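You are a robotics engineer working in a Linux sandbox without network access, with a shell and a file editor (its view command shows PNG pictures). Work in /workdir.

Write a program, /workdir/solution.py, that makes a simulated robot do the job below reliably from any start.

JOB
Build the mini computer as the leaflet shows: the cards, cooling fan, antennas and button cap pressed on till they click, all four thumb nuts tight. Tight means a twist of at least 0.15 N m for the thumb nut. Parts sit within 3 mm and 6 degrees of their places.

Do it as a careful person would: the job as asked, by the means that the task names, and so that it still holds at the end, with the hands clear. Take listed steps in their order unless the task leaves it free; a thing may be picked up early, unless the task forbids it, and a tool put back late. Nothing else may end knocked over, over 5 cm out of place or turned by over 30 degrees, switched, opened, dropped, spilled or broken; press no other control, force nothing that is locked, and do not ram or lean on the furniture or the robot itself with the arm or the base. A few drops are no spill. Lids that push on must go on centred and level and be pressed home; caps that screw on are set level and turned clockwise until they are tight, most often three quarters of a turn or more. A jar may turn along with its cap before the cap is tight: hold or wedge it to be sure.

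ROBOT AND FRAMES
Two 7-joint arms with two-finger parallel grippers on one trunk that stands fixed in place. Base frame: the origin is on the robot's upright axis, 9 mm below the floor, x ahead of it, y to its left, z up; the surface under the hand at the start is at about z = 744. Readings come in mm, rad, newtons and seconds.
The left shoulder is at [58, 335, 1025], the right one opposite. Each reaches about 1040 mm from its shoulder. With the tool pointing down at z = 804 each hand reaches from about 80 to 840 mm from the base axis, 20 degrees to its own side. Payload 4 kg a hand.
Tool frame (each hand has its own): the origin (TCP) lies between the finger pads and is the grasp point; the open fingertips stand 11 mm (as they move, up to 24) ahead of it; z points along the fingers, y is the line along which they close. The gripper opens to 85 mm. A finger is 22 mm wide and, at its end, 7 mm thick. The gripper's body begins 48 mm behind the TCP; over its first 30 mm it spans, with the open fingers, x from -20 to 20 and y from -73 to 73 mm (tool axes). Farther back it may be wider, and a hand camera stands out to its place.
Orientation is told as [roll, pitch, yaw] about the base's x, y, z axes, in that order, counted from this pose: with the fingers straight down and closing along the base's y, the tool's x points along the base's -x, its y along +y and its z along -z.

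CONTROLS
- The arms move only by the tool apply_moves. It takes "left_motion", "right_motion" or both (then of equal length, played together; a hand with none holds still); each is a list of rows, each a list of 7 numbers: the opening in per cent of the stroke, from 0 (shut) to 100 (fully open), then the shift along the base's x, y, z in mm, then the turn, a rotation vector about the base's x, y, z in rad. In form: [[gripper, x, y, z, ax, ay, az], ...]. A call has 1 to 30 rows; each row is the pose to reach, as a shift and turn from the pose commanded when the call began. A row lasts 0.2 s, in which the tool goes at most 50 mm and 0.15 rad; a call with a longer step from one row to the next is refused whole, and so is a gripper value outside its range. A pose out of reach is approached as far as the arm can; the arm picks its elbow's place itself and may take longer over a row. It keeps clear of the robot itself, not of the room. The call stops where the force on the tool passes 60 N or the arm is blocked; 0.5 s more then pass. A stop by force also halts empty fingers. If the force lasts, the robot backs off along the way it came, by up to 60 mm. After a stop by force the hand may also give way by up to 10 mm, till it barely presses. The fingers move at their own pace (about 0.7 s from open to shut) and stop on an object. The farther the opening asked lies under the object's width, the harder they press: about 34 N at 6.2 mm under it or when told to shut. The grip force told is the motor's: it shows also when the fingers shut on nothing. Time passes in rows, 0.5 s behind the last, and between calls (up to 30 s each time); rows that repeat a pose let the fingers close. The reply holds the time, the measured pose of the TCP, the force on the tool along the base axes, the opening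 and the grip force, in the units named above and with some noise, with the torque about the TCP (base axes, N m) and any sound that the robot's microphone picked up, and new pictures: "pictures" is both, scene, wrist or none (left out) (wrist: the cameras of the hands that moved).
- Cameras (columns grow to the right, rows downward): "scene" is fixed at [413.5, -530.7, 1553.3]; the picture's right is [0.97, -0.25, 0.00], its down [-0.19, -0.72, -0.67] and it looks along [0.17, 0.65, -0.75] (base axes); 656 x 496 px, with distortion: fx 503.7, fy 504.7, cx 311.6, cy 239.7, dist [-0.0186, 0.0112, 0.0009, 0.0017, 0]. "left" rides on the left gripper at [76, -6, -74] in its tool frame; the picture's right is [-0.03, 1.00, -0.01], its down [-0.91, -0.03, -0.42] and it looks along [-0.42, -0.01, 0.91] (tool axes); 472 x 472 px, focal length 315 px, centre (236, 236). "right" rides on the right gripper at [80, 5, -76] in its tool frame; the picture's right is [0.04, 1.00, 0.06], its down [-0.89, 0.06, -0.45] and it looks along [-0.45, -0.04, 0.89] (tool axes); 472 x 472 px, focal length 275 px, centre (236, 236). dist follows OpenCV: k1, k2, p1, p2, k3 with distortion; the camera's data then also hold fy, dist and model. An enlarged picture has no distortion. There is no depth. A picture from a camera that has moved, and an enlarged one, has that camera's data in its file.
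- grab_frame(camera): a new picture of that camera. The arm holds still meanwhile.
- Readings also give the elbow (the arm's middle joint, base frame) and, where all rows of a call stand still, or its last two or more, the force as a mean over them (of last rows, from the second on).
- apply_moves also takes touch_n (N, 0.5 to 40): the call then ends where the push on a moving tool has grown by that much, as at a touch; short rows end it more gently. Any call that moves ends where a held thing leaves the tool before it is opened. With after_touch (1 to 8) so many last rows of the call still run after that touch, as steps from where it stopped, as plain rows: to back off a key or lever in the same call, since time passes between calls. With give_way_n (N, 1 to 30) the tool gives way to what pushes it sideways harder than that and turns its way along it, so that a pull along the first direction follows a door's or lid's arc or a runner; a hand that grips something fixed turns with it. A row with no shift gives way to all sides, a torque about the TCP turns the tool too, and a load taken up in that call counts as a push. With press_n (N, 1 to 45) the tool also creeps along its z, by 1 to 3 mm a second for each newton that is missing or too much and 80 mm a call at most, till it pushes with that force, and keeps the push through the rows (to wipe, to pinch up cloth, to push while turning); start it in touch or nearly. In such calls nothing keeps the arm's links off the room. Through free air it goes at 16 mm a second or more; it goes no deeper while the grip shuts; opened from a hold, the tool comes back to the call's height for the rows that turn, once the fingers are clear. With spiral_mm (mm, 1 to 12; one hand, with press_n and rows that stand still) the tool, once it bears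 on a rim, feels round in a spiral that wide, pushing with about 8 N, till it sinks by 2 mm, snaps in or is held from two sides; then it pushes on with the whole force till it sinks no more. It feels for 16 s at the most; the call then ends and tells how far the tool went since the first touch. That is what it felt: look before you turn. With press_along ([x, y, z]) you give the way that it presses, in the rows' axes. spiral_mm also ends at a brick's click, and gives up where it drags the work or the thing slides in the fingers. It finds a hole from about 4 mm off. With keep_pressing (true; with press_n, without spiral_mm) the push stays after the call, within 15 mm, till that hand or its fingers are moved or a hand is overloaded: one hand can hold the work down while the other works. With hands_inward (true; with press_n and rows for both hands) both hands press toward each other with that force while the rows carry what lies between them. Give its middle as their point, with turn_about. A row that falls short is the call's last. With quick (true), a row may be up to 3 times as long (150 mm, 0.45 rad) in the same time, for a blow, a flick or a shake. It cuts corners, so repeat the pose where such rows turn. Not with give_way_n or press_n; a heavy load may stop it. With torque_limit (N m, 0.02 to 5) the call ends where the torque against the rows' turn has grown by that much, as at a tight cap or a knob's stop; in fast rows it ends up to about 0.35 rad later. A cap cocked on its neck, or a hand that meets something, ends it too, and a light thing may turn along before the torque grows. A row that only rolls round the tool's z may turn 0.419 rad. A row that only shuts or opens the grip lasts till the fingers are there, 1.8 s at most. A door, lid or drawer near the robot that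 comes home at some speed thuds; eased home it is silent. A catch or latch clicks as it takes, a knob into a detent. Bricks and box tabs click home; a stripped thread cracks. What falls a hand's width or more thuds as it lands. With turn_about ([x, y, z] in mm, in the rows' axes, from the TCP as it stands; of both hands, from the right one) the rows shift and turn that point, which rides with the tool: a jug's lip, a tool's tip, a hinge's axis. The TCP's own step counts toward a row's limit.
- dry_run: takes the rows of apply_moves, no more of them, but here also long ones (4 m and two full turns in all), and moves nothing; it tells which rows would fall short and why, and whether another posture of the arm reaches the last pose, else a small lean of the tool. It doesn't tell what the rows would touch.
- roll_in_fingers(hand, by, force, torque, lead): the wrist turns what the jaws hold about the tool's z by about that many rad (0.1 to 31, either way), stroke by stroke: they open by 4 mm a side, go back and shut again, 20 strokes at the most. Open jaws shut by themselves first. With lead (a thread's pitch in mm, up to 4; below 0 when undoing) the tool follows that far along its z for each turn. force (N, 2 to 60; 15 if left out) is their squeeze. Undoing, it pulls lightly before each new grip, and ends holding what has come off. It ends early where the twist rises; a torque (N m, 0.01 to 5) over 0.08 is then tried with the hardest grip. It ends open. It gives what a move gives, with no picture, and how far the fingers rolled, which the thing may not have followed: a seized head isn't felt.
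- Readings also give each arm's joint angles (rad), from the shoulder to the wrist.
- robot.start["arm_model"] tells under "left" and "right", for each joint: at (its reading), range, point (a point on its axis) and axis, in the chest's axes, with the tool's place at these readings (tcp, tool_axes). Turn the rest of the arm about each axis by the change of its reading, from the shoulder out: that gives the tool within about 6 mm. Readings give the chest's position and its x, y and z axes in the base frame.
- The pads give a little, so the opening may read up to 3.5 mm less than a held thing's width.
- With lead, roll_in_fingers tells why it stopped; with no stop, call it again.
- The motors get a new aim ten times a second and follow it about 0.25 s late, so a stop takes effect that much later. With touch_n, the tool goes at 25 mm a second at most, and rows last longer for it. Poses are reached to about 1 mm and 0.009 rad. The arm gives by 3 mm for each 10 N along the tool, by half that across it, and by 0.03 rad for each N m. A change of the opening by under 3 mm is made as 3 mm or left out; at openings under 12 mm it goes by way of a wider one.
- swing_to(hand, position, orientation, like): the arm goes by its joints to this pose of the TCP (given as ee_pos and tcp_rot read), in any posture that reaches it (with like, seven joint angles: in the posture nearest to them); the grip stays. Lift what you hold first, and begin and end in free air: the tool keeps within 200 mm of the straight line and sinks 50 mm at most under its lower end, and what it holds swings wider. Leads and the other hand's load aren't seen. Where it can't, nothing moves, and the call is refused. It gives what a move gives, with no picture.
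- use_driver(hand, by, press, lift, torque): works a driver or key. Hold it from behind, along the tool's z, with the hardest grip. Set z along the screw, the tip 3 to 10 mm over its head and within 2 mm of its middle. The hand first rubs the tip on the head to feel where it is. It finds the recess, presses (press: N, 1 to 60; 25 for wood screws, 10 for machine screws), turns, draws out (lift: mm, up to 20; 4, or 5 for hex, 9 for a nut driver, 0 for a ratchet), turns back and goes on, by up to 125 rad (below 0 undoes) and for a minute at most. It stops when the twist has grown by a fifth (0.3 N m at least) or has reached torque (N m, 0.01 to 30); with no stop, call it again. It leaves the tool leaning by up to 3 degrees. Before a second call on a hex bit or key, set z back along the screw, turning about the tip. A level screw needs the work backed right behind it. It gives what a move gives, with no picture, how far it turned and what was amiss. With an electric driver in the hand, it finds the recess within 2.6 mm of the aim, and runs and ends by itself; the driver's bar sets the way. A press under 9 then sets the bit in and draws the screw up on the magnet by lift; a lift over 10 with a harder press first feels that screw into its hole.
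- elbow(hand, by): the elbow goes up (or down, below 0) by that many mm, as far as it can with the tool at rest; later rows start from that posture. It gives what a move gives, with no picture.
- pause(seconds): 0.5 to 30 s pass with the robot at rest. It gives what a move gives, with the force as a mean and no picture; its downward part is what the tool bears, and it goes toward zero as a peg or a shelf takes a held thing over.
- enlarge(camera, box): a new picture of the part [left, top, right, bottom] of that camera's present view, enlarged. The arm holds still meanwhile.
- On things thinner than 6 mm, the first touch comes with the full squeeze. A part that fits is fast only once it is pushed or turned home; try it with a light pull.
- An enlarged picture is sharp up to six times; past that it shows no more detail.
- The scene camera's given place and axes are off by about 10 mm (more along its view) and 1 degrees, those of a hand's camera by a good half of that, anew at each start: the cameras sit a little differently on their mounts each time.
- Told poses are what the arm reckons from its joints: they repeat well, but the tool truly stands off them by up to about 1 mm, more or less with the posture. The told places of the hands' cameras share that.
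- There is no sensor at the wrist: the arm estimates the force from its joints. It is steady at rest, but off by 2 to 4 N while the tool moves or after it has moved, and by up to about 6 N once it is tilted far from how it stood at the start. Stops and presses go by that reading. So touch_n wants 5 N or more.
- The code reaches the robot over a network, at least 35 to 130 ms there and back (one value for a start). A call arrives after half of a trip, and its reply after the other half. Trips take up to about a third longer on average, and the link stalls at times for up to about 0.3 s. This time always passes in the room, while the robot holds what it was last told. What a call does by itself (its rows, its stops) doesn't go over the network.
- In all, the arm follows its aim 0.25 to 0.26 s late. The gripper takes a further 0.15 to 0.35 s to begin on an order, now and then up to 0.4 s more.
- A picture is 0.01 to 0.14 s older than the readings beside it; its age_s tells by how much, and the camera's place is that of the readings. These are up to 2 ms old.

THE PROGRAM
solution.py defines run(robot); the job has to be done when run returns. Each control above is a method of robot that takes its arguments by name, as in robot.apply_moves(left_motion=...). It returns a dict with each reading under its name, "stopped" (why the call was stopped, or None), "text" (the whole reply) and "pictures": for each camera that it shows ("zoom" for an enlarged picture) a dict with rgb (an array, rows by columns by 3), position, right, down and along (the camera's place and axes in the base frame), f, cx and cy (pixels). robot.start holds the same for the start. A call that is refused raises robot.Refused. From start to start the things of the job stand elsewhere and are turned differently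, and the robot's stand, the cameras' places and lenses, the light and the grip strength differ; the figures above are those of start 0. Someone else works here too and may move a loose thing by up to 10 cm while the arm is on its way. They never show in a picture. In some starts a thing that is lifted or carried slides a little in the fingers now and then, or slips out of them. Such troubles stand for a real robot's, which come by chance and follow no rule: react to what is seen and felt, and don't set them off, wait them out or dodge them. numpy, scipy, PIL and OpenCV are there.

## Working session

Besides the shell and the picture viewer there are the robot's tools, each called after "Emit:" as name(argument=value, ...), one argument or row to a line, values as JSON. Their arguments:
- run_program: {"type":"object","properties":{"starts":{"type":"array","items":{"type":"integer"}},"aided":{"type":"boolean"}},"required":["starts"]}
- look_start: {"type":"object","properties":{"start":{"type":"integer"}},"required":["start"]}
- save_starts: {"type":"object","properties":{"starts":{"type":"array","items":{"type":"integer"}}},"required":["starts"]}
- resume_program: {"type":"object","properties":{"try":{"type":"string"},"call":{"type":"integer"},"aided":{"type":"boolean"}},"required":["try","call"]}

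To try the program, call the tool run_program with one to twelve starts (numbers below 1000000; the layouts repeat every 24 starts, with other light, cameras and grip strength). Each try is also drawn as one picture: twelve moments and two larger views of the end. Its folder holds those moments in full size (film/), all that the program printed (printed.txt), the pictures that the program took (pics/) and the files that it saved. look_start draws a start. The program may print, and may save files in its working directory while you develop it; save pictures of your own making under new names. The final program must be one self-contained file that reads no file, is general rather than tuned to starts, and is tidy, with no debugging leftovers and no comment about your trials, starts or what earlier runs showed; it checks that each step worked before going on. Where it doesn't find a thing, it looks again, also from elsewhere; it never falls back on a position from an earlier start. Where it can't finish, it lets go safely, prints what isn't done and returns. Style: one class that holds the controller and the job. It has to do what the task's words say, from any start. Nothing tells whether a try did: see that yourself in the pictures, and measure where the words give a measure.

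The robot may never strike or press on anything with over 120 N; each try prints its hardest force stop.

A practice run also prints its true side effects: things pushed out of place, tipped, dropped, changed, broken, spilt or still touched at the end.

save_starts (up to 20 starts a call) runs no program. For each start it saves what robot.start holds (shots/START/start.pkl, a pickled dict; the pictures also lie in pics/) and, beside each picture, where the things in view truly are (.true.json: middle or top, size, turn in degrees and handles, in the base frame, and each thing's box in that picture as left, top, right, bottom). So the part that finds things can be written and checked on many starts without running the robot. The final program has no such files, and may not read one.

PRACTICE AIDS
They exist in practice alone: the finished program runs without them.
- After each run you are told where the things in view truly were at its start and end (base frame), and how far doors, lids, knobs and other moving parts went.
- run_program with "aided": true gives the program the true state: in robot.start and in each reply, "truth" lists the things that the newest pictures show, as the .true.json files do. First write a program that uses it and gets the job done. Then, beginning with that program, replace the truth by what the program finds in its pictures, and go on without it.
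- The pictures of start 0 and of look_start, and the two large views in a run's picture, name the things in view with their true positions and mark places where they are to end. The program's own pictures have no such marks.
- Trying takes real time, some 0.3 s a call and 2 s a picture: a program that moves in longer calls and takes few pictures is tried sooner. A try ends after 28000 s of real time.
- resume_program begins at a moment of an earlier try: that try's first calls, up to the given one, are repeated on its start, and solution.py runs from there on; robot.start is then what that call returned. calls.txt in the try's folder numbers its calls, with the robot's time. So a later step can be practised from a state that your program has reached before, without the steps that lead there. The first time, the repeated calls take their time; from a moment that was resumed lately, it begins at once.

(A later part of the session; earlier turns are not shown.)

```bash
cd /workdir; cat runs/035_start494/printed.txt | head -50; wc -l runs/035_start494/calls.txt; ls runs/035_start494; ls runs/035_start494/pics | tail -5; tail -150 runs/035_start494/calls.txt | cut -c1-200 | head -80
```

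```text
Setback: the thumb nut isn't where it was.
Setback: the button cap doesn't go into its seat.
Setback: the button cap doesn't go into its seat.
Setback: the button cap doesn't go into its seat.
Setback: the button cap doesn't go into its seat.
Setback: the button cap doesn't go into its seat.
Setback: the button cap doesn't go into its seat.
Setback: the button cap doesn't go into its seat.
Setback: the button cap doesn't go into its seat.
Setback: the button cap doesn't go into its seat.
Setback: the button cap doesn't go into its seat.
Setback: the button cap doesn't go into its seat.
Setback: the button cap doesn't go into its seat.
Stopped: 12 attempts have failed.
Not done: button cap, antenna, antenna.
929 runs/035_start494/calls.txt
calls.txt
film
film.png
pics
printed.txt
solution.py
968_zoom.png
969_left.json
969_left.png
987_zoom.json
987_zoom.png
780 2446.3 s apply_moves
781 2447.8 s apply_moves
782 2449.2 s apply_moves
783 2451.2 s apply_moves
784 2451.2 s enlarge
785 2457.0 s apply_moves
786 2457.1 s enlarge
787 2457.2 s grab_frame
788 2458.8 s apply_moves
789 2460.1 s apply_moves
790 2462.1 s apply_moves
791 2464.1 s apply_moves
792 2466.0 s apply_moves
793 2468.0 s apply_moves
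794 2469.9 s apply_moves
795 2486.7 s apply_moves
796 2488.7 s apply_moves
797 2490.6 s apply_moves
798 2492.6 s apply_moves
799 2494.6 s apply_moves
800 2496.5 s apply_moves
801 2499.1 s apply_moves
802 2501.1 s apply_moves
803 2501.2 s enlarge
804 2501.3 s grab_frame
805 2505.2 s apply_moves
806 2506.7 s apply_moves
807 2508.9 s apply_moves
808 2513.9 s apply_moves
809 2515.9 s apply_moves
810 2517.9 s apply_moves
811 2519.8 s apply_moves
812 2521.8 s apply_moves
813 2538.6 s apply_moves
814 2540.5 s apply_moves
815 2542.5 s apply_moves
816 2544.4 s apply_moves
817 2546.4 s apply_moves
818 2548.4 s apply_moves
819 2550.9 s apply_moves
820 2555.8 s apply_moves
821 2555.9 s enlarge
822 2558.5 s apply_moves
823 2559.8 s apply_moves
824 2562.2 s apply_moves
825 2564.1 s apply_moves
826 2564.2 s enlarge
827 2566.0 s apply_moves
828 2566.1 s enlarge
829 2567.5 s apply_moves
830 2569.1 s apply_moves
831 2570.5 s apply_moves
832 2571.8 s apply_moves
833 2573.4 s apply_moves
834 2575.3 s apply_moves
835 2575.4 s enlarge
836 2581.2 s apply_moves
837 2581.3 s enlarge
838 2581.4 s grab_frame
839 2583.8 s apply_moves
840 2585.2 s apply_moves
841 2587.3 s apply_moves
842 2593.8 s apply_moves
843 2595.8 s apply_moves
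844 2597.7 s apply_moves
845 2599.7 s apply_moves
846 2601.7 s apply_moves
847 2618.4 s apply_moves
848 2620.4 s apply_moves
849 2622.3 s apply_moves
850 2624.3 s apply_moves
851 2626.2 s apply_moves
852 2628.2 s apply_moves
853 2630.8 s apply_moves
854 2632.8 s apply_moves
855 2632.9 s enlarge
856 2633.0 s grab_frame
857 2635.5 s apply_moves
858 2636.8 s apply_moves
859 2639.0 s apply_moves
```

```bash
cd /workdir; cat src/h_job.py
```

```text
    # ------------------------------------------------------------ the steps of the leaflet

    def built(self, *kinds):
        """The part of the computer so far that is of the first of these kinds."""
        return next(part for kind in kinds for part in self.all(kind) if part.seat)

    def seats(self, step, on=None):
        on = on or self.built(step.on)
        poses = likenesses(on.kind, on.pose) if step is LEAFLET[0] else [on.pose]
        return [seat for pose in poses
                for seat in likenesses(step.kind, pose @ frame(step.place * self.scale, turn(step.yaw * Z)))]

    def suits(self, grasp, step):
        return grasp.tries > 0 and any(self.effort_at(seat, grasp, step.entry) < np.inf for seat in self.seats(step))

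    def best_seat(self, hand, step):
        grasp, seats, now = self.held[hand], self.seats(step), self.carried(hand, self.tool(hand)).pose
        costs = [self.effort_at(seat, grasp, step.entry - 8) + 0.05 * norm(turn_of(seat @ inv(now))) for seat in seats]
        if min(costs) == np.inf:
            raise RuntimeError(f"the {step.kind} lies badly in the fingers")
        return seats[np.argmin(costs)]

    def topmost_plate(self):
        return self.built(*reversed(PLATES))

    def lookout(self, hand, seat, mark):
        """A pose near the seat from which the camera sees the mark and the topmost plate, past what the hand holds."""
        grasp, balls, plate = self.held[hand], self.balls(hand), self.topmost_plate()
        over = moved(seat @ inv(grasp.in_hand), (self.table_z + 100 - seat[2, 3]) * Z)
        points, best = corners(posed(grasp.part, seat)), (np.inf, pulled_in(self.shoulder[hand], moved(over, 80 * Z)))
        ring = [turn(angle * Z) @ X * (20 + radius(grasp.part)) * far for angle in turns(8) for far in (1, 1.5)]
        for up, aside in product((0, 70), [0 * X, *ring]):
            tool = pulled_in(self.shoulder[hand], moved(over, up * Z + aside))
            if self.reaches(hand, tool):
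                view, things = self.imagined(hand, tool), [*self.things, self.carried(hand, tool)]
                cost = sum(weight * doubt(view, seen, [other for other in things if other.pose is not seen.pose], points)
                           for weight, seen in ((1, mark), (0.3, plate))) * (1 + norm(up * Z + aside) / 300)
                if cost < best[0] and self.room(hand, tool, balls) > 10:
                    best = (cost, tool)
        self.log("lookout", best[0], (best[1] - over)[:3, 3])  #DEV
        return best[1]

    def check_work(self, hand):
        """Makes sure where the computer stands, if enough of it is in the hand's view."""
        view, plate = self.picture(hand), self.topmost_plate()
        self.log("doubt", doubt(view, plate, self.beside(plate), corners(plate)))  #DEV
        if doubt(view, plate, self.beside(plate), corners(plate)) < 0.8 and not self.locate([view], plate, 12):
            if self.helping or not self.locate(self.look_round(middle(plate)), plate, 130):
                raise RuntimeError("the computer can't be made out")
            raise RuntimeError("the computer isn't where it was")

    def sight_seat(self, hand, step):
        """Measures the seat, and the hold, from close by."""
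        on = self.built(step.on)
        kind = "posts" if step.on == "base plate" and step is not LEAFLET[0] else on.kind
        seat = self.best_seat(hand, step)
        self.travel(hand, self.lookout(hand, seat, thing(kind, on.pose, on.scale)))
        self.check_hold(hand)
        self.check_work(hand)
        if kind in ("posts", "heat sink"):
            view = self.picture(hand, seat[:3, 3] + step.entry * Z, radius(self.held[hand].part) + 15)
            others = [*self.beside(on), self.carried(hand, view.tool)]
            seen = fit([view], thing(kind, on.pose, on.scale), (1, 1, 0, 0, 0, 0.01 * (step.kind in FOLDS)), 1.8, others)
            self.log("mark", kind, (seen.pose - on.pose)[:2, 3], turn_of(seen.pose @ inv(on.pose))[2] * 57.3, seen.quality, len(seen.edge.found))  #DEV
            if seen.quality > 0.5:
                on.pose = seen.pose
        return self.best_seat(hand, step)

    def press_till_click(self, hand, clicks):
        for force in (22, 35, 41, 45):
            if self.clicks > clicks or self.press(hand, force, give_way_n=2):
                break
            self.log("press", force, self.tool(hand)[:3, 3], self.reading[hand + "_force"])  #DEV
        return self.clicks > clicks

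    def feel_home(self, hand, tool, step):
        """Lowers the tool to the pose that seats the part, feeling round where it catches; tells whether it got there."""
        clicks, entry, last = self.clicks, step.entry * self.scale, not self.held[hand].tries
        if not self.feel(hand, moved(tool, (entry + 4) * Z), 3):
            self.feel(hand, moved(tool, -3 * Z), 2 + entry / 50)
        self.log("touch", (self.tool(hand) - tool)[:3, 3], self.reading[hand + "_force"])  #DEV
        for again in (False, True):
            if not self.is_holding(self.held[hand]):  # it may well have dropped into its seat, which the cameras will tell
                return step.fixing != "click"
            if self.clicks == clicks and (again or (self.tool(hand) - tool)[2, 3] > np.clip(entry - 3, 2, 3)):
                self.press(hand, 10, spiral_mm=4.5 if last else 2.5)
                self.log("spiral", (self.tool(hand) - tool)[:3, 3], self.reading[hand + "_force"])  #DEV
            is_in = (self.tool(hand) - tool)[2, 3] < max(entry - 10, np.clip(entry - 1.5, 2, 4.5)) or self.clicks > clicks
            if step.fixing != "click" or not (is_in or last):
                return is_in
            if self.press_till_click(hand, clicks):
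                return True
        return False

    def insert(self, hand, step):
        """Puts the part in the hand on its seat and lets go of it there."""
        grasp, seat = self.held[hand], self.sight_seat(hand, step)
        part, tool = grasp.part, seat @ inv(grasp.in_hand)
        self.travel(hand, moved(tool, (step.entry * self.scale + 12) * Z))
        grasp.tries -= 1
        if not self.feel_home(hand, tool, step):
            raise RuntimeError(f"the {part.kind} doesn't go into its seat")
        if step is LEAFLET[0]:  # the board settles which end of the base plate is which
            self.built(step.on).pose = seat @ frame(-step.place * self.scale)
        part.seat, part.grasp, part.fixed = step, grasp, step.fixing == "click"
        self.let_go(hand, moved(seat, -step.short * self.scale * (step.fixing != "thread") * Z))

    def fingertips_on(self, hand, point, axes):
        """Sets the shut fingers on a point from above."""
        self.grip(hand, 0)
        tool = touching(point, axes)
        self.travel(hand, moved(tool, 14 * Z))
        if not self.feel(hand, moved(tool, -14 * Z)):
            raise RuntimeError("the fingertips found nothing to press on")
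        self.log("fingertips", (self.tool(hand) - tool)[:3, 3], self.reading[hand + "_force"])  #DEV

    def look_at_seat(self, part):
        """How a part that has been put on its seat really lies.  If it isn't there at all, it counts as lost."""
        hand = part.grasp.hand
        views = self.close_ups(hand, part, part.pose @ inv(part.grasp.in_hand))
        if part.kind not in PLATES:
            self.check_work(hand)
        seen = measure(views, part, self.beside(part))
        seen.proud = (middle(seen) - middle(part))[2]
        self.log("seated", part.kind, middle(seen) - middle(part), slant(seen) * 57.3, seen.score, seen.quality, *measure.info)  #DEV
        if merit(seen) < 0.12 or norm((middle(seen) - middle(part))[:2]) > 6:
            self.lose(part)
            raise RuntimeError(f"the {part.kind} isn't on its seat")
        return seen

    def nudge(self, part, reach):
        """With the fingertips, presses a part till it clicks, or rubs it about lightly so that it sinks off a rim."""
        hand, clicks = part.grasp.hand, self.clicks
        self.fingertips_on(hand, spot(part, crown(part.shape) * Z), (part.pose @ inv(part.grasp.in_hand))[:3, :3])
        if part.seat.fixing == "click":
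            part.fixed = self.press_till_click(hand, clicks)
        else:
            here = moved(self.tool(hand), -1.2 * Z)
            self.follow(hand, [here, *(moved(here, turn(k * PI / 4 * Z) @ X * reach) for k in range(10)), here, here])
            self.log("rubbed", (self.tool(hand) - here)[:3, 3], self.reading[hand + "_force"])  #DEV
        self.rise(hand, 70, 20)

    def secure(self, part):
        """Makes sure that a part is down on its seat.  One that stays well above it is to be taken off again."""
        seen, clicking = self.look_at_seat(part), part.seat.fixing == "click"
        for reach in (1.8, 3.0) if part.seat.fixing else ():
            if seen.proud < 7 and not part.fixed and (clicking or seen.proud > 0.9):
                self.nudge(part, reach)
                seen = self.look_at_seat(part)
        if seen.proud > 3 and not part.fixed:
            part.seat, part.pose = None, seen.pose
        if seen.proud > (0.8 if clicking else 3) and not part.fixed:
            raise RuntimeError(f"the {part.kind} doesn't go home")

    def bracings(self, base, point):
        """Ways for one hand to turn a nut at that point while the other holds the top plate down, well clear of it."""
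        shut = hand_balls(0)
        for hand, helper in OTHER.items():
            upright = tool_pose(point, heading(self.shoulder[hand] - point))
            turning = self.arm_balls(hand, upright, TURNING_HAND)
            places = spot(base, BRACING_POINTS) if self.reaches(hand, moved(upright, 50 * Z)) else ()
            for place, tilt, side, yaw in product(places, (0.8, 0.62, 0.45), (0, 0.7, -0.7, 1.4), (0, 1.5, -1.5)):
                away = heading(self.shoulder[helper] - place) - HANDS[helper] * side
                tool = touching(place, tool_pose(place, away + yaw, turn(away * Z) @ Y * tilt)[:3, :3])
                if self.reaches(helper, moved(tool, 20 * Z), 1.3) and self.room(helper, moved(tool, 10 * Z), shut) > 8:
                    cost = 10 * tilt + 4 * abs(side) - min(gap_between(self.arm_balls(helper, tool, shut), turning), 50)
                    if cost < 0:
                        yield Record(hand=hand, point=place, axes=tool[:3, :3], cost=cost)

    def tighten(self, nut):
        """Turns a nut down its post until it is tight, while the other hand keeps the computer from turning along."""
        grasps = {grasp.hand: grasp for grasp in reversed(self.grasps(nut, holds(nut, (0,))))}
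        ways = sorted((way for way in self.bracings(self.built("base plate"), middle(nut)) if way.hand in grasps), key=cost_of)
        if not ways:
            raise RuntimeError("there is no room for both hands at the thumb nut")
        bracing = ways[2 * self.attempt % len(ways)]
        grasp, hand = grasps[bracing.hand], bracing.hand
        self.log("brace", hand, -bracing.cost, bracing.point, yaw_and_lean(frame(axes=bracing.axes)))  #DEV
        self.fingertips_on(OTHER[hand], bracing.point, bracing.axes)
        self.press(OTHER[hand], 14, keep_pressing=True)
        self.helping = OTHER[hand]
        self.reach_round(grasp)
        for _ in range(7):
            reply = self.call("roll_in_fingers", hand=hand, by=20.0, lead=1.0, torque=TIGHT)
            self.log("rolled", (self.tool(hand) @ grasp.in_hand - nut.pose)[:3, 3], self.reading[OTHER[hand] + "_force"])  #DEV
            if reply["stopped"]:
                break
        self.opening[hand] = self.width(hand)
        self.rise(hand, 60)
        self.dismiss_helper()
        nut.grasp, nut.pose[2, 3] = grasp, self.seats(nut.seat)[0][2, 3] - nut.seat.short * self.scale
        seen = self.look_at_seat(nut)
        if seen.proud > 3:
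            nut.pose = seen.pose
        if seen.proud > 3 or not any(word in (reply["stopped"] or "") for word in ("torque asked", "too hard")):
            raise RuntimeError("the thumb nut doesn't get tight")

    def dismiss_helper(self):
        """Takes one of two hands that have worked together away from the other."""
        hand = OTHER[self.helping] if self.held[self.helping] else self.helping
        self.helping = OTHER[hand]
        self.move(hand, self.tool(hand) @ frame(-40 * Z), pace=12)
        self.park(hand)
        self.helping = None

    def is_workable(self, base, spare):
        """Whether the hands can tighten a nut on each post of the base plate, with some way to spare."""
        points = spot(base, [(*post, 85) for post in POSTS])
        sweep = np.array([(*point + up * Z, 108) for point in points for up in (95, 165)])
        return (clearance(sweep, self.all("leaflet") + self.all("walls")) > spare
                and all(any(self.reaches(hand, tool_pose(point + (spare, 0, 63), PI)) for hand in HANDS) for point in points)
                and all(any(way.cost < -0.85 * spare for way in self.bracings(base, point)) for point in points))

    def place_base(self):
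        """The leaflet's first step: the base plate, moved if its posts are out of reach or it doesn't lie flat."""
        for base in self.all("base plate"):
            if base.seat and self.is_workable(base, 12):
                return
            base.seat = None
        if self.holder():
            self.put_aside(self.holder())
        base = self.loose("base plate")[0]
        flat = frame((*base.pose[:2, 3], self.table_z), turn(heading(base.pose[:3, 0]) * Z))
        if apart(base, posed(base, flat)) < 3.5 and self.is_workable(base, 20):
            base.pose = flat
        else:
            goals = (pose for poses in self.free_spots(base, flat[:3, :3], flat[:3, 3], 12, 20) for pose in poses
                     if self.is_workable(posed(base, pose), 28))
            plan = next(filter(None, (self.plan(base, [goal]) for goal in goals)), None)
            if not plan:
                raise RuntimeError("there is no room for the base plate within reach")
            self.log("base move", (plan.goal - base.pose)[:3, 3], turn_of(plan.goal @ inv(base.pose)), plan.hand, plan.cost)  #DEV
            self.take(plan)
            self.set_down(plan.hand, plan.goal)
        views, base.seat = self.look_round(middle(base), count=2), True
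        if not self.locate(views, base, 130):
            self.lose(base)
            raise RuntimeError("the base plate isn't where it was")

    def holder(self):
        return next((hand for hand in HANDS if self.held[hand]), None)

    def choose(self, step):
        """The grasp that gets a part for the step to its seat, or else into the other hand, or else to lie better."""
        parts = self.loose(step.kind)
        plans = [plan for plan in (self.plan(part, self.seats(step), step.entry) for part in parts) if plan]
        if plans:
            return min(plans, key=cost_of)
        for part in sorted(parts, key=lambda part: len(part.balked)):
            ways = [*holds(part, steps(1.2, 0.15)), *pinches(part)] if len(part.balked) < 5 else []
            grasps, near = self.grasps(part, ways), self.clearing(part)
            self.log("grasps", len(grasps))  #DEV
            for grasp in np.roll(grasps, -7 * (self.attempt // 3)):
                if self.meeting(grasp, step, near):
                    return grasp
            if place := self.resting_place(grasps, near):
                return place.grasp
        try:
            self.rake(parts[0])
        finally:
            self.lose(parts[0])
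        raise RuntimeError(f"neither hand can take the {step.kind}")

    def fetch(self, step):
        """Gets a part for the step into a hand, in a hold that suits its seat.  Returns that hand."""
        for _ in range(10):
            hand = self.holder()
            if not hand:
                grasp = self.choose(step)
                self.log("plan", grasp.hand, grasp.tries, grasp.cost, grasp.part.pose[:3, 3], *yaw_and_lean(grasp.part.pose @ inv(grasp.in_hand)), grasp.width)  #DEV
                self.take(grasp)
            elif self.suits(self.held[hand], step):
                return hand
            elif taking := self.meeting(self.held[hand], step, self.clearing(None)):
                self.hand_over(taking)
            else:
                self.put_aside(hand)
        raise RuntimeError(f"no hand gets the {step.kind} to its seat")

    def carry_out(self, step):
        if sum(bool(part.seat) for part in self.things) < 2:
            self.place_base()
        if not any(part.seat is step for part in self.things):
            self.insert(self.fetch(step), step)
        part = next(part for part in self.things if part.seat is step)
        if step.fixing == "thread":
            self.snapshot("tighten")  #DEV
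            self.tighten(part)
        elif not part.fixed:
            self.secure(part)
        part.fixed = True

    def to_do(self):
        return [step for step in LEAFLET if not any(part.seat is step and part.fixed for part in self.things)]

    def recover(self):
        """Notes what has slipped out of the hands and brings them into free air."""
        for hand, grasp in self.held.items():
            if grasp and not self.is_holding(grasp):
                self.lose(self.carried(hand, self.tool(hand)))
                self.held[hand] = None
        for hand in HANDS:
            by = max(self.table_z + 170 - self.tool(hand)[2, 3], 45 * bool(self.helping))
            if hand != self.helping and by > 10:
                self.rise(hand, by)
        if self.helping:
            self.dismiss_helper()

    def insist(self, action, *arguments):
        """Does something, and again after tidying up if it goes wrong."""
        for self.attempt in range(ATTEMPTS):
            try:
                if self.attempt:
                    self.recover()
                    self.snapshot("again")  #DEV
                return action(*arguments)
            except RuntimeError as trouble:
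                self.log("TROUBLE", trouble)  #DEV
                print(f"Setback: {trouble}.")
        raise RuntimeError(f"{ATTEMPTS} attempts have failed")

    def build(self):
        try:
            self.insist(self.survey)
            for _ in range(2 * len(LEAFLET)):
                for step in self.to_do()[:1]:
                    self.done = [s is step for s in LEAFLET].index(True); self.snapshot(step.kind)  #DEV
                    self.insist(self.carry_out, step)
        except RuntimeError as trouble:
            print(f"Stopped: {trouble}.")
        undone = ", ".join(step.kind for step in self.to_do())
        print(f"Not done: {undone}." if undone else "The computer is built.")
        try:
            self.insist(self.withdraw)
        except RuntimeError:
            print("The hands stay where they are.")

    def withdraw(self):
        """Sets down what the hands still hold and takes them clear of the work."""
        self.recover()
        if self.holder():
            self.put_aside(self.holder())
        for hand in HANDS:
            self.park(hand)
```

```bash
cd /workdir; ls runs/035_start494/pics | grep png | sort -n | tail -75 | tr '\n' ' '; cat dev/pics.py; sed -n 690,780p runs/035_start494/calls.txt | awk '{printf "%s %s %s; ", $1,$2,substr($4,1,5)}'
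```

```text
545_zoom.png 547_zoom.png 553_zoom.png 556_zoom.png 557_left.png 558_zoom.png 585_zoom.png 587_zoom.png 588_right.png 591_zoom.png 593_zoom.png 600_zoom.png 602_zoom.png 603_left.png 604_zoom.png 629_zoom.png 631_zoom.png 632_right.png 634_zoom.png 636_zoom.png 642_zoom.png 646_zoom.png 647_right.png 648_zoom.png 674_zoom.png 676_zoom.png 677_left.png 680_zoom.png 683_zoom.png 690_zoom.png 693_zoom.png 694_right.png 708_zoom.png 709_right.png 723_zoom.png 729_zoom.png 731_zoom.png 738_zoom.png 741_zoom.png 742_left.png 758_zoom.png 759_left.png 776_zoom.png 781_zoom.png 783_zoom.png 790_zoom.png 793_zoom.png 794_left.png 811_zoom.png 812_left.png 829_zoom.png 834_zoom.png 836_zoom.png 843_zoom.png 845_zoom.png 846_left.png 862_zoom.png 863_left.png 881_zoom.png 886_zoom.png 888_zoom.png 895_zoom.png 897_zoom.png 898_left.png 915_zoom.png 916_left.png 934_zoom.png 939_zoom.png 941_zoom.png 948_zoom.png 951_zoom.png 952_left.png 968_zoom.png 969_left.png 987_zoom.png import sys,glob,cv2,numpy as np
# pics.py RUN from to cols [size] [stride]
run,a,b,cols=sys.argv[1],*map(int,sys.argv[2:5]);size=int(sys.argv[5]) if len(sys.argv)>5 else 300;st=int(sys.argv[6]) if len(sys.argv)>6 else 1
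F=sorted((int(f.split('/')[-1].split('_')[0]),f) for f in glob.glob(f'/workdir/runs/{run}/pics/*.png'));F=[x for x in F if a<=x[0]<=b][::st]
I=[]
for n,f in F:
    im=cv2.resize((255*(cv2.imread(f)/255)**.7).astype(np.uint8),(size,size),interpolation=cv2.INTER_AREA);cv2.putText(im,f.split('/')[-1][:-4],(2,14),0,.5,(0,255,255),1);I.append(im)
I+=[0*I[0]]*(-len(I)%cols);cv2.imwrite('/workdir/view/a.png',np.vstack([np.hstack(I[i:i+cols]) for i in range(0,len(I),cols)]));print(len(F))
690 2220.0 apply; 691 2221.9 apply; 692 2223.9 apply; 693 2240.7 apply; 694 2242.6 apply; 695 2244.6 apply; 696 2246.5 apply; 697 2248.5 apply; 698 2250.5 apply; 699 2253.0 apply; 700 2255.1 apply; 701 2255.1 enlar; 702 2255.2 grab_; 703 2256.7 apply; 704 2258.1 apply; 705 2260.4 apply; 706 2262.3 apply; 707 2264.3 apply; 708 2266.3 apply; 709 2268.2 apply; 710 2285.0 apply; 711 2286.9 apply; 712 2288.9 apply; 713 2290.9 apply; 714 2292.8 apply; 715 2294.8 apply; 716 2297.4 apply; 717 2302.9 apply; 718 2303.0 enlar; 719 2305.6 apply; 720 2307.3 apply; 721 2309.7 apply; 722 2311.6 apply; 723 2311.7 enlar; 724 2313.5 apply; 725 2313.6 enlar; 726 2315.1 apply; 727 2316.7 apply; 728 2318.1 apply; 729 2319.4 apply; 730 2320.8 apply; 731 2322.7 apply; 732 2322.8 enlar; 733 2328.8 apply; 734 2329.6 apply; 735 2329.6 enlar; 736 2329.7 grab_; 737 2333.0 apply; 738 2334.3 apply; 739 2336.3 apply; 740 2343.7 apply; 741 2345.7 apply; 742 2347.7 apply; 743 2349.6 apply; 744 2351.6 apply; 745 2368.3 apply; 746 2370.3 apply; 747 2372.2 apply; 748 2374.2 apply; 749 2376.2 apply; 750 2378.1 apply; 751 2380.7 apply; 752 2383.0 apply; 753 2383.1 enlar; 754 2383.2 grab_; 755 2385.9 apply; 756 2387.2 apply; 757 2389.5 apply; 758 2391.4 apply; 759 2393.4 apply; 760 2395.4 apply; 761 2397.3 apply; 762 2413.7 apply; 763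 2415.7 apply; 764 2417.6 apply; 765 2419.6 apply; 766 2421.5 apply; 767 2423.5 apply; 768 2426.1 apply; 769 2431.2 apply; 770 2431.2 enlar; 771 2433.8 apply; 772 2435.4 apply; 773 2437.7 apply; 774 2439.8 apply; 775 2439.9 enlar; 776 2441.7 apply; 777 2441.8 enlar; 778 2443.3 apply; 779 2444.9 apply; 780 2446.3 apply; 
```

View /workdir/runs/035_start494/film.png

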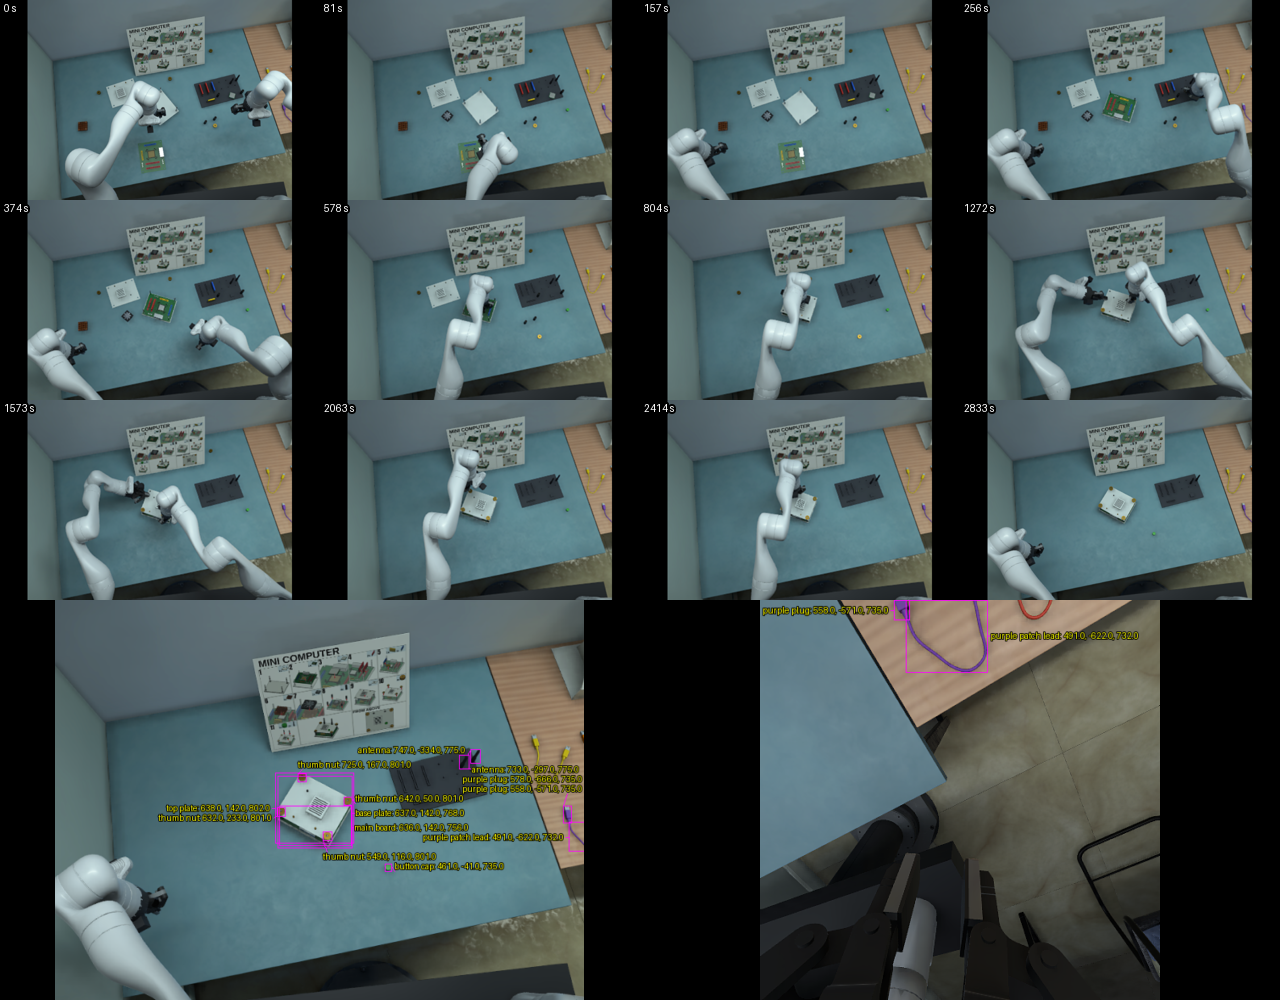

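```bash
cd /workdir; python3 dev/pics.py 035_start494 674 812 5 330
```

```text
26
```

View /workdir/view/a.png

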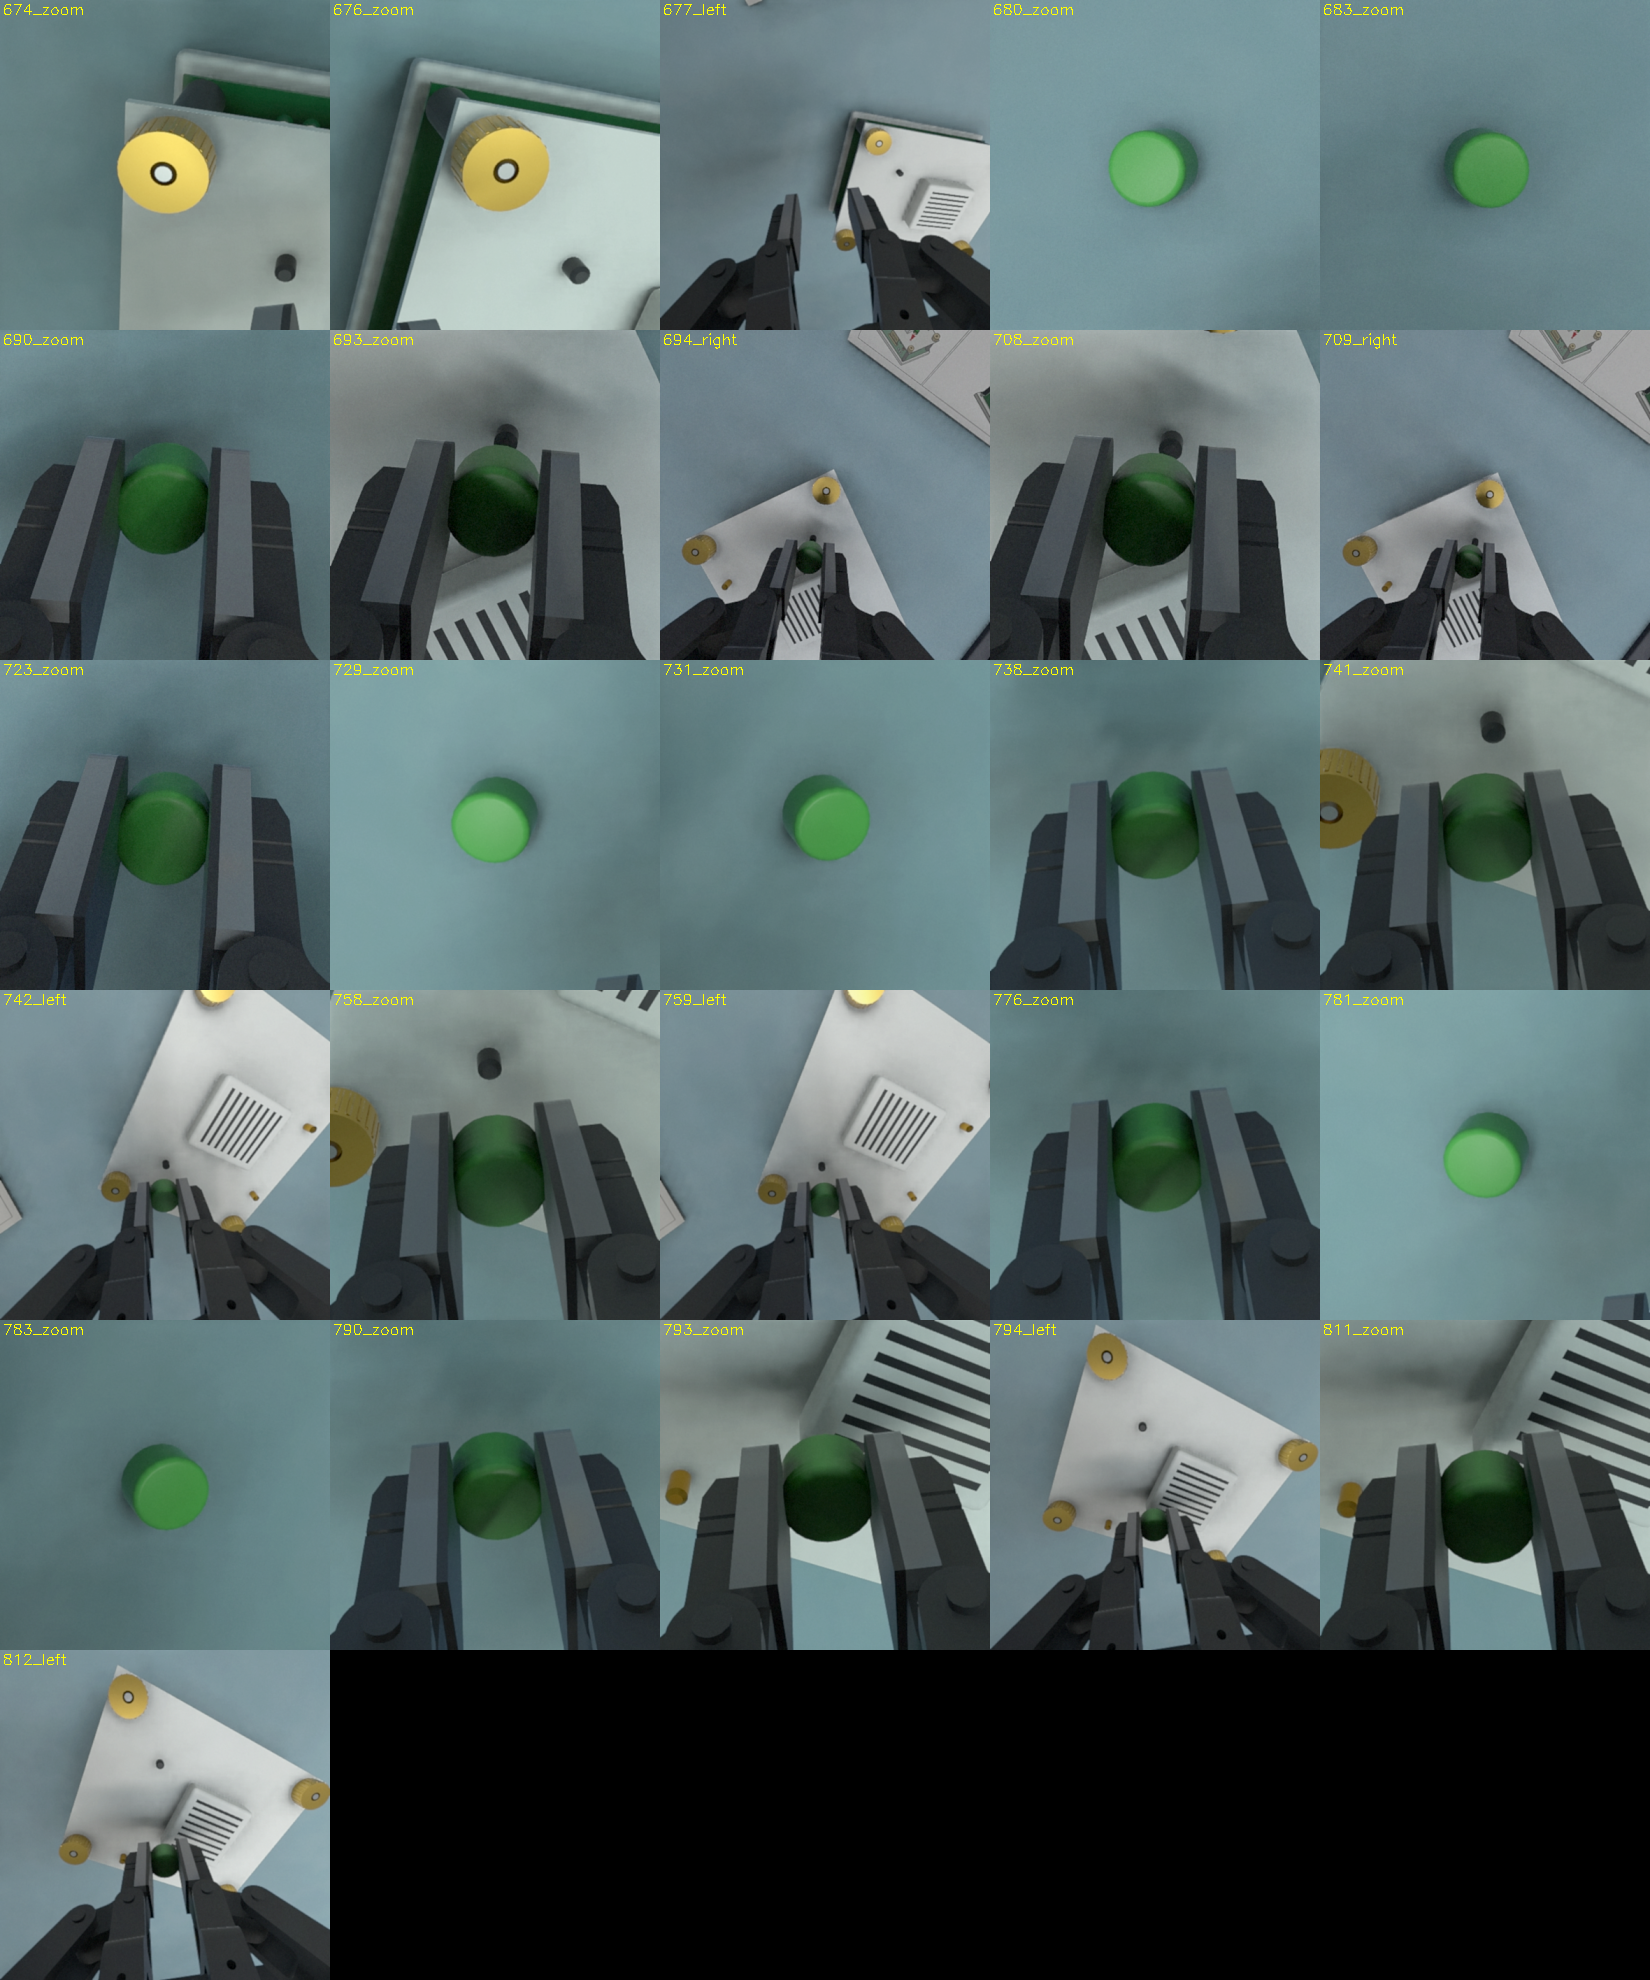

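```bash
cd /workdir; grep -n "LEAFLET = " -B22 -A22 src/d_arm.py | cut -c1-170; grep -h "doesn't go" runs/0[12]*/printed.txt runs/03*/printed.txt | grep Setback | sort | uniq -c; grep -l "doesn't go" runs/02[5-9]*/printed.txt runs/03*/printed.txt | tr '\n' ' '; cat dev/slips.sh; cat dev/m_dev.py; ls dev
```

```text
133-
134-
135-# ---------------------------------------------------------------- holds and seats
136-
137-# Where the fingers take a part: x, y, height of the fingertips, width, direction of closing.  The best comes first.
138-HOLDS = {
139-    "base plate": [(x, y, 40, 5.7, heading((x, y))) for x, y in POSTS],
140-    "main board": [(SOCKET, 56, 4.5, 21.5, PI / 2), (SOCKET, 56, 4.5, 51.5, 0), (49, 0, 3.2, 32.3, 0)],
141-    "top plate": [(SOCKET, 0, 5.5, 50, 0), (SOCKET + 8, 0, 5.5, 54, PI / 2)],
142-    "processor": [(0, 0, -1.5, 34, 0), (0, 0, 0.1, 34, 0)],
143-    **{kind: [(0, 0, 14, 4.8, 0)] for kind in CARDS},
144-    "heat sink": [(0, 0, 7, 50, 0)], "cooling fan": [(0, 0, 2.5, 49.8, 0)],
145-    "spacer": [(0, 0, 24, 14, 0), (0, 0, 35, 14, 0)], "thumb nut": [(0, 0, 2.5, 22.1, 0)],
146-    "antenna": [(0, 0, 32, 9, 0)], "button cap": [(0, 0, 2.5, 17.9, 0)],
147-}
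148-
149-
150-def leaflet_step(kind, on, place, entry, fixing=None, yaw=0.0, short=0.0):
151-    """A part's seat on another one.  It is let go `short` above the seat, `entry` below where it meets its guide."""
152-    return Record(kind=kind, on=on, place=np.add(place, short * Z), entry=entry, fixing=fixing, yaw=yaw, short=short)
153-
154-
155:LEAFLET = [
156-    leaflet_step("main board", "base plate", (0, 0, 18.2), 63),
157-    leaflet_step("processor", "main board", (SOCKET, 0, 3), 3, "settle", short=3.8),
158-    *(leaflet_step("memory stick", "main board", (x, 0, 2.5), 6, "click") for x in (37, 61)),
159-    leaflet_step("network card", "main board", (SOCKET, -51, 2.5), 6, "click", PI / 2),
160-    leaflet_step("storage card", "main board", (-64, 0, 2.5), 6, "click"),
161-    leaflet_step("heat sink", "main board", (SOCKET, 0, 8.2), 5, "settle"),
162-    leaflet_step("cooling fan", "heat sink", (0, 0, 20), 6, "click"),
163-    *(leaflet_step("spacer", "base plate", (*post, 20), 61) for post in POSTS),
164-    leaflet_step("top plate", "base plate", (0, 0, 66), 15),
165-    *(leaflet_step("thumb nut", "base plate", (*POSTS[k], 69), 5, "thread", short=7) for k in (0, 2, 1, 3)),
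166-    leaflet_step("button cap", "top plate", (*STEM, 3), 6, "click"),
167-    *(leaflet_step("antenna", "top plate", (*stud, 3), 8, "click") for stud in STUDS),
168-]
169-ATTEMPTS = 12
170-TIGHT = 0.3  # N m; twice what is asked for, since the wrist's reading of it is rough
171-BRACING_POINTS = [(0, -56, 69), (0, 56, 69), *product((-75, 75), (-28, 0, 28), [69])]  # on the top plate, from the base plate
172-
173-
174-def turns(count):
175-    return 2 * PI * np.arange(count) / count
176-
177-
     14 Setback: the antenna doesn't go into its seat.
     24 Setback: the button cap doesn't go into its seat.
     12 Setback: the cooling fan doesn't go into its seat.
      1 Setback: the heat sink doesn't go into its seat.
      1 Setback: the main board doesn't go into its seat.
      8 Setback: the memory stick doesn't go into its seat.
      6 Setback: the network card doesn't go into its seat.
      1 Setback: the spacer doesn't go into its seat.
      1 Setback: the thumb nut doesn't go into its seat.
      1 Setback: the top plate doesn't go into its seat.
runs/025_start0/printed.txt runs/025_start13/printed.txt runs/025_start6/printed.txt runs/025_start8/printed.txt runs/026_start19/printed.txt runs/026_start21/printed.txt runs/026_start22/printed.txt runs/026_start23/printed.txt runs/027_start14/printed.txt runs/027_start15/printed.txt runs/027_start22/printed.txt runs/029_start246/printed.txt runs/033_start265/printed.txt runs/033_start267/printed.txt runs/033_start278/printed.txt runs/034_start267/printed.txt runs/034_start273/printed.txt runs/034_start275/printed.txt runs/034_start276/printed.txt runs/034_start280/printed.txt runs/035_start494/printed.txt #!/bin/bash
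# slips.sh "{start:'early,mid,late[,full]'}" [seed]
cd /workdir; python3 - "$1" ${2:-0} > /tmp/modes.py <<'P'
import sys,pickle
K=dict(B='base plate',m='memory stick',s='storage card',n='network card',p='processor',h='heat sink',f='cooling fan',r='spacer',u='thumb nut',a='antenna',c='button cap',b='main board',t='top plate')
def mode(v):
    v=(v.split(',')+['']*4)[:4];return [[K[c] for c in w] for w in v[:3]]+[v[3]]
print('\nSEED=',sys.argv[2],'\nMODES=',[(list(map(float,pickle.load(open(f'shots/{s}/start.pkl','rb'))['left_ee_pos'])),mode(v)) for s,v in eval(sys.argv[1]).items()])
P
cat /tmp/modes.py dev/m_dev.py dev/m_slips.py > /tmp/main.py; dev/build.sh /tmp/main.py

def devmode(b,pos):
    C=ComputerBuilder;mode=[m for p,m in MODES if norm(np.array(pos)-p)<2 or len(MODES)==1]
    if not mode: return
    early,mid,late,flags=mode[0];rng=np.random.default_rng(int(pos[0]*10)+SEED);count={};skip=[]
    ch,mv,ca,ti,ls,ins,td=C.check_hold,C.move,C.call,C.tighten,C.look_at_seat,C.insist,C.to_do
    def drop(hand,todo):
        g=b.held[hand];todo.remove(g.part.kind);count['last']=b.done;b.log('DROP',g.part.kind,b.tool(hand)[:3,3])
        b.opening[hand]=g.width+14;t=b.tool(hand);d=rng.normal(0,1,3)*(1,1,0)
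        b.follow(hand,[pulled_in(b.shoulder[hand],moved(t,i*(3*unit(d)+2*Z))) for i in range(1,9)]);b.grip(hand,0)
    def due(hand,todo):
        g=b.held[hand];return g and g.tries and g.part.kind in todo and ('top' in flags or count.get('last')!=getattr(b,'done',None))
    def check(self,hand):
        g=b.held[hand];g.checks=getattr(g,'checks',0)+1;todo=early if g.checks==1 else late
        if due(hand,todo): drop(hand,todo)
        ch(b,hand)
    def move(self,hand,*goals,pace=45.):
        if due(hand,mid) and getattr(b.held[hand],'checks',0)==1:
            w=b.way(hand,goals,pace);b.follow(hand,w[:int(rng.integers(4,13))]);drop(hand,mid);raise RuntimeError('dropped')
        mv(b,hand,*goals,pace=pace)
    def call(self,control,**a):
        if control=='roll_in_fingers': return {**ca(b,control,**{**a,'by':1.0}),'stopped':'torque asked'}
        return ca(b,control,**a)
    def look(self,part):
        if part.kind=='thumb nut': part.pose=moved(part.pose,6.6*Z)
        return ls(b,part)
    def insist(self,action,*a):
        try: return ins(b,action,*a)
        except RuntimeError:
            if not a or a[0].kind in (*PLATES,'heat sink'): raise
            b.log('GIVE UP',a[0].kind);print('GIVE UP',a[0].kind);skip.append(a[0]);b.recover()
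            if b.holder(): b.put_aside(b.holder())
    C.check_hold,C.move,C.insist=check,move,insist
    C.to_do=lambda self:[s for s in td(b) if not any(s is k for k in skip)]
    if 'full' not in flags: C.call,C.look_at_seat=call,look
    if 'top' in flags:
        skip+=LEAFLET[:-3]
        def pb(self):
            for t in b.all('top plate'): t.seat,t.fixed=[s for s in LEAFLET if s.kind=='top plate'][0],True
        C.place_base=pb
ba0.py
base.py
build.sh
crop.py
dims.py
drops.py
dry.py
e.py
known.py
lg.sh
lib.py
m_dev.py
m_drag.py
m_drops.py
m_exp.py
m_resume.py
m_slips.py
m_survey.py
m_torque.py
mont.py
ortho0.py
pics.py
rep.py
resume.sh
show.py
sim.py
slips.sh
slipstat.py
state.py
sub.py
t.py
t1.py
t2.py
t3.py
t3v.py
t3w.py
t3x.py
t3y.py
t_ant.py
t_ant2.py
t_ant3.py
t_ant4.py
t_ant5.py
t_ant6.py
t_ant7.py
t_ant8.py
t_cal.py
t_cal2.py
t_cap.py
t_cpu.py
t_dim.py
t_dry2.py
t_elbow.py
t_fallen.py
t_find.py
t_hunt.py
t_ik.py
t_ik2.py
t_over.py
t_pinch.py
t_shown.py
t_slide.py
t_stock.py
t_sur.py
t_table.py
tr.py
util.py
```

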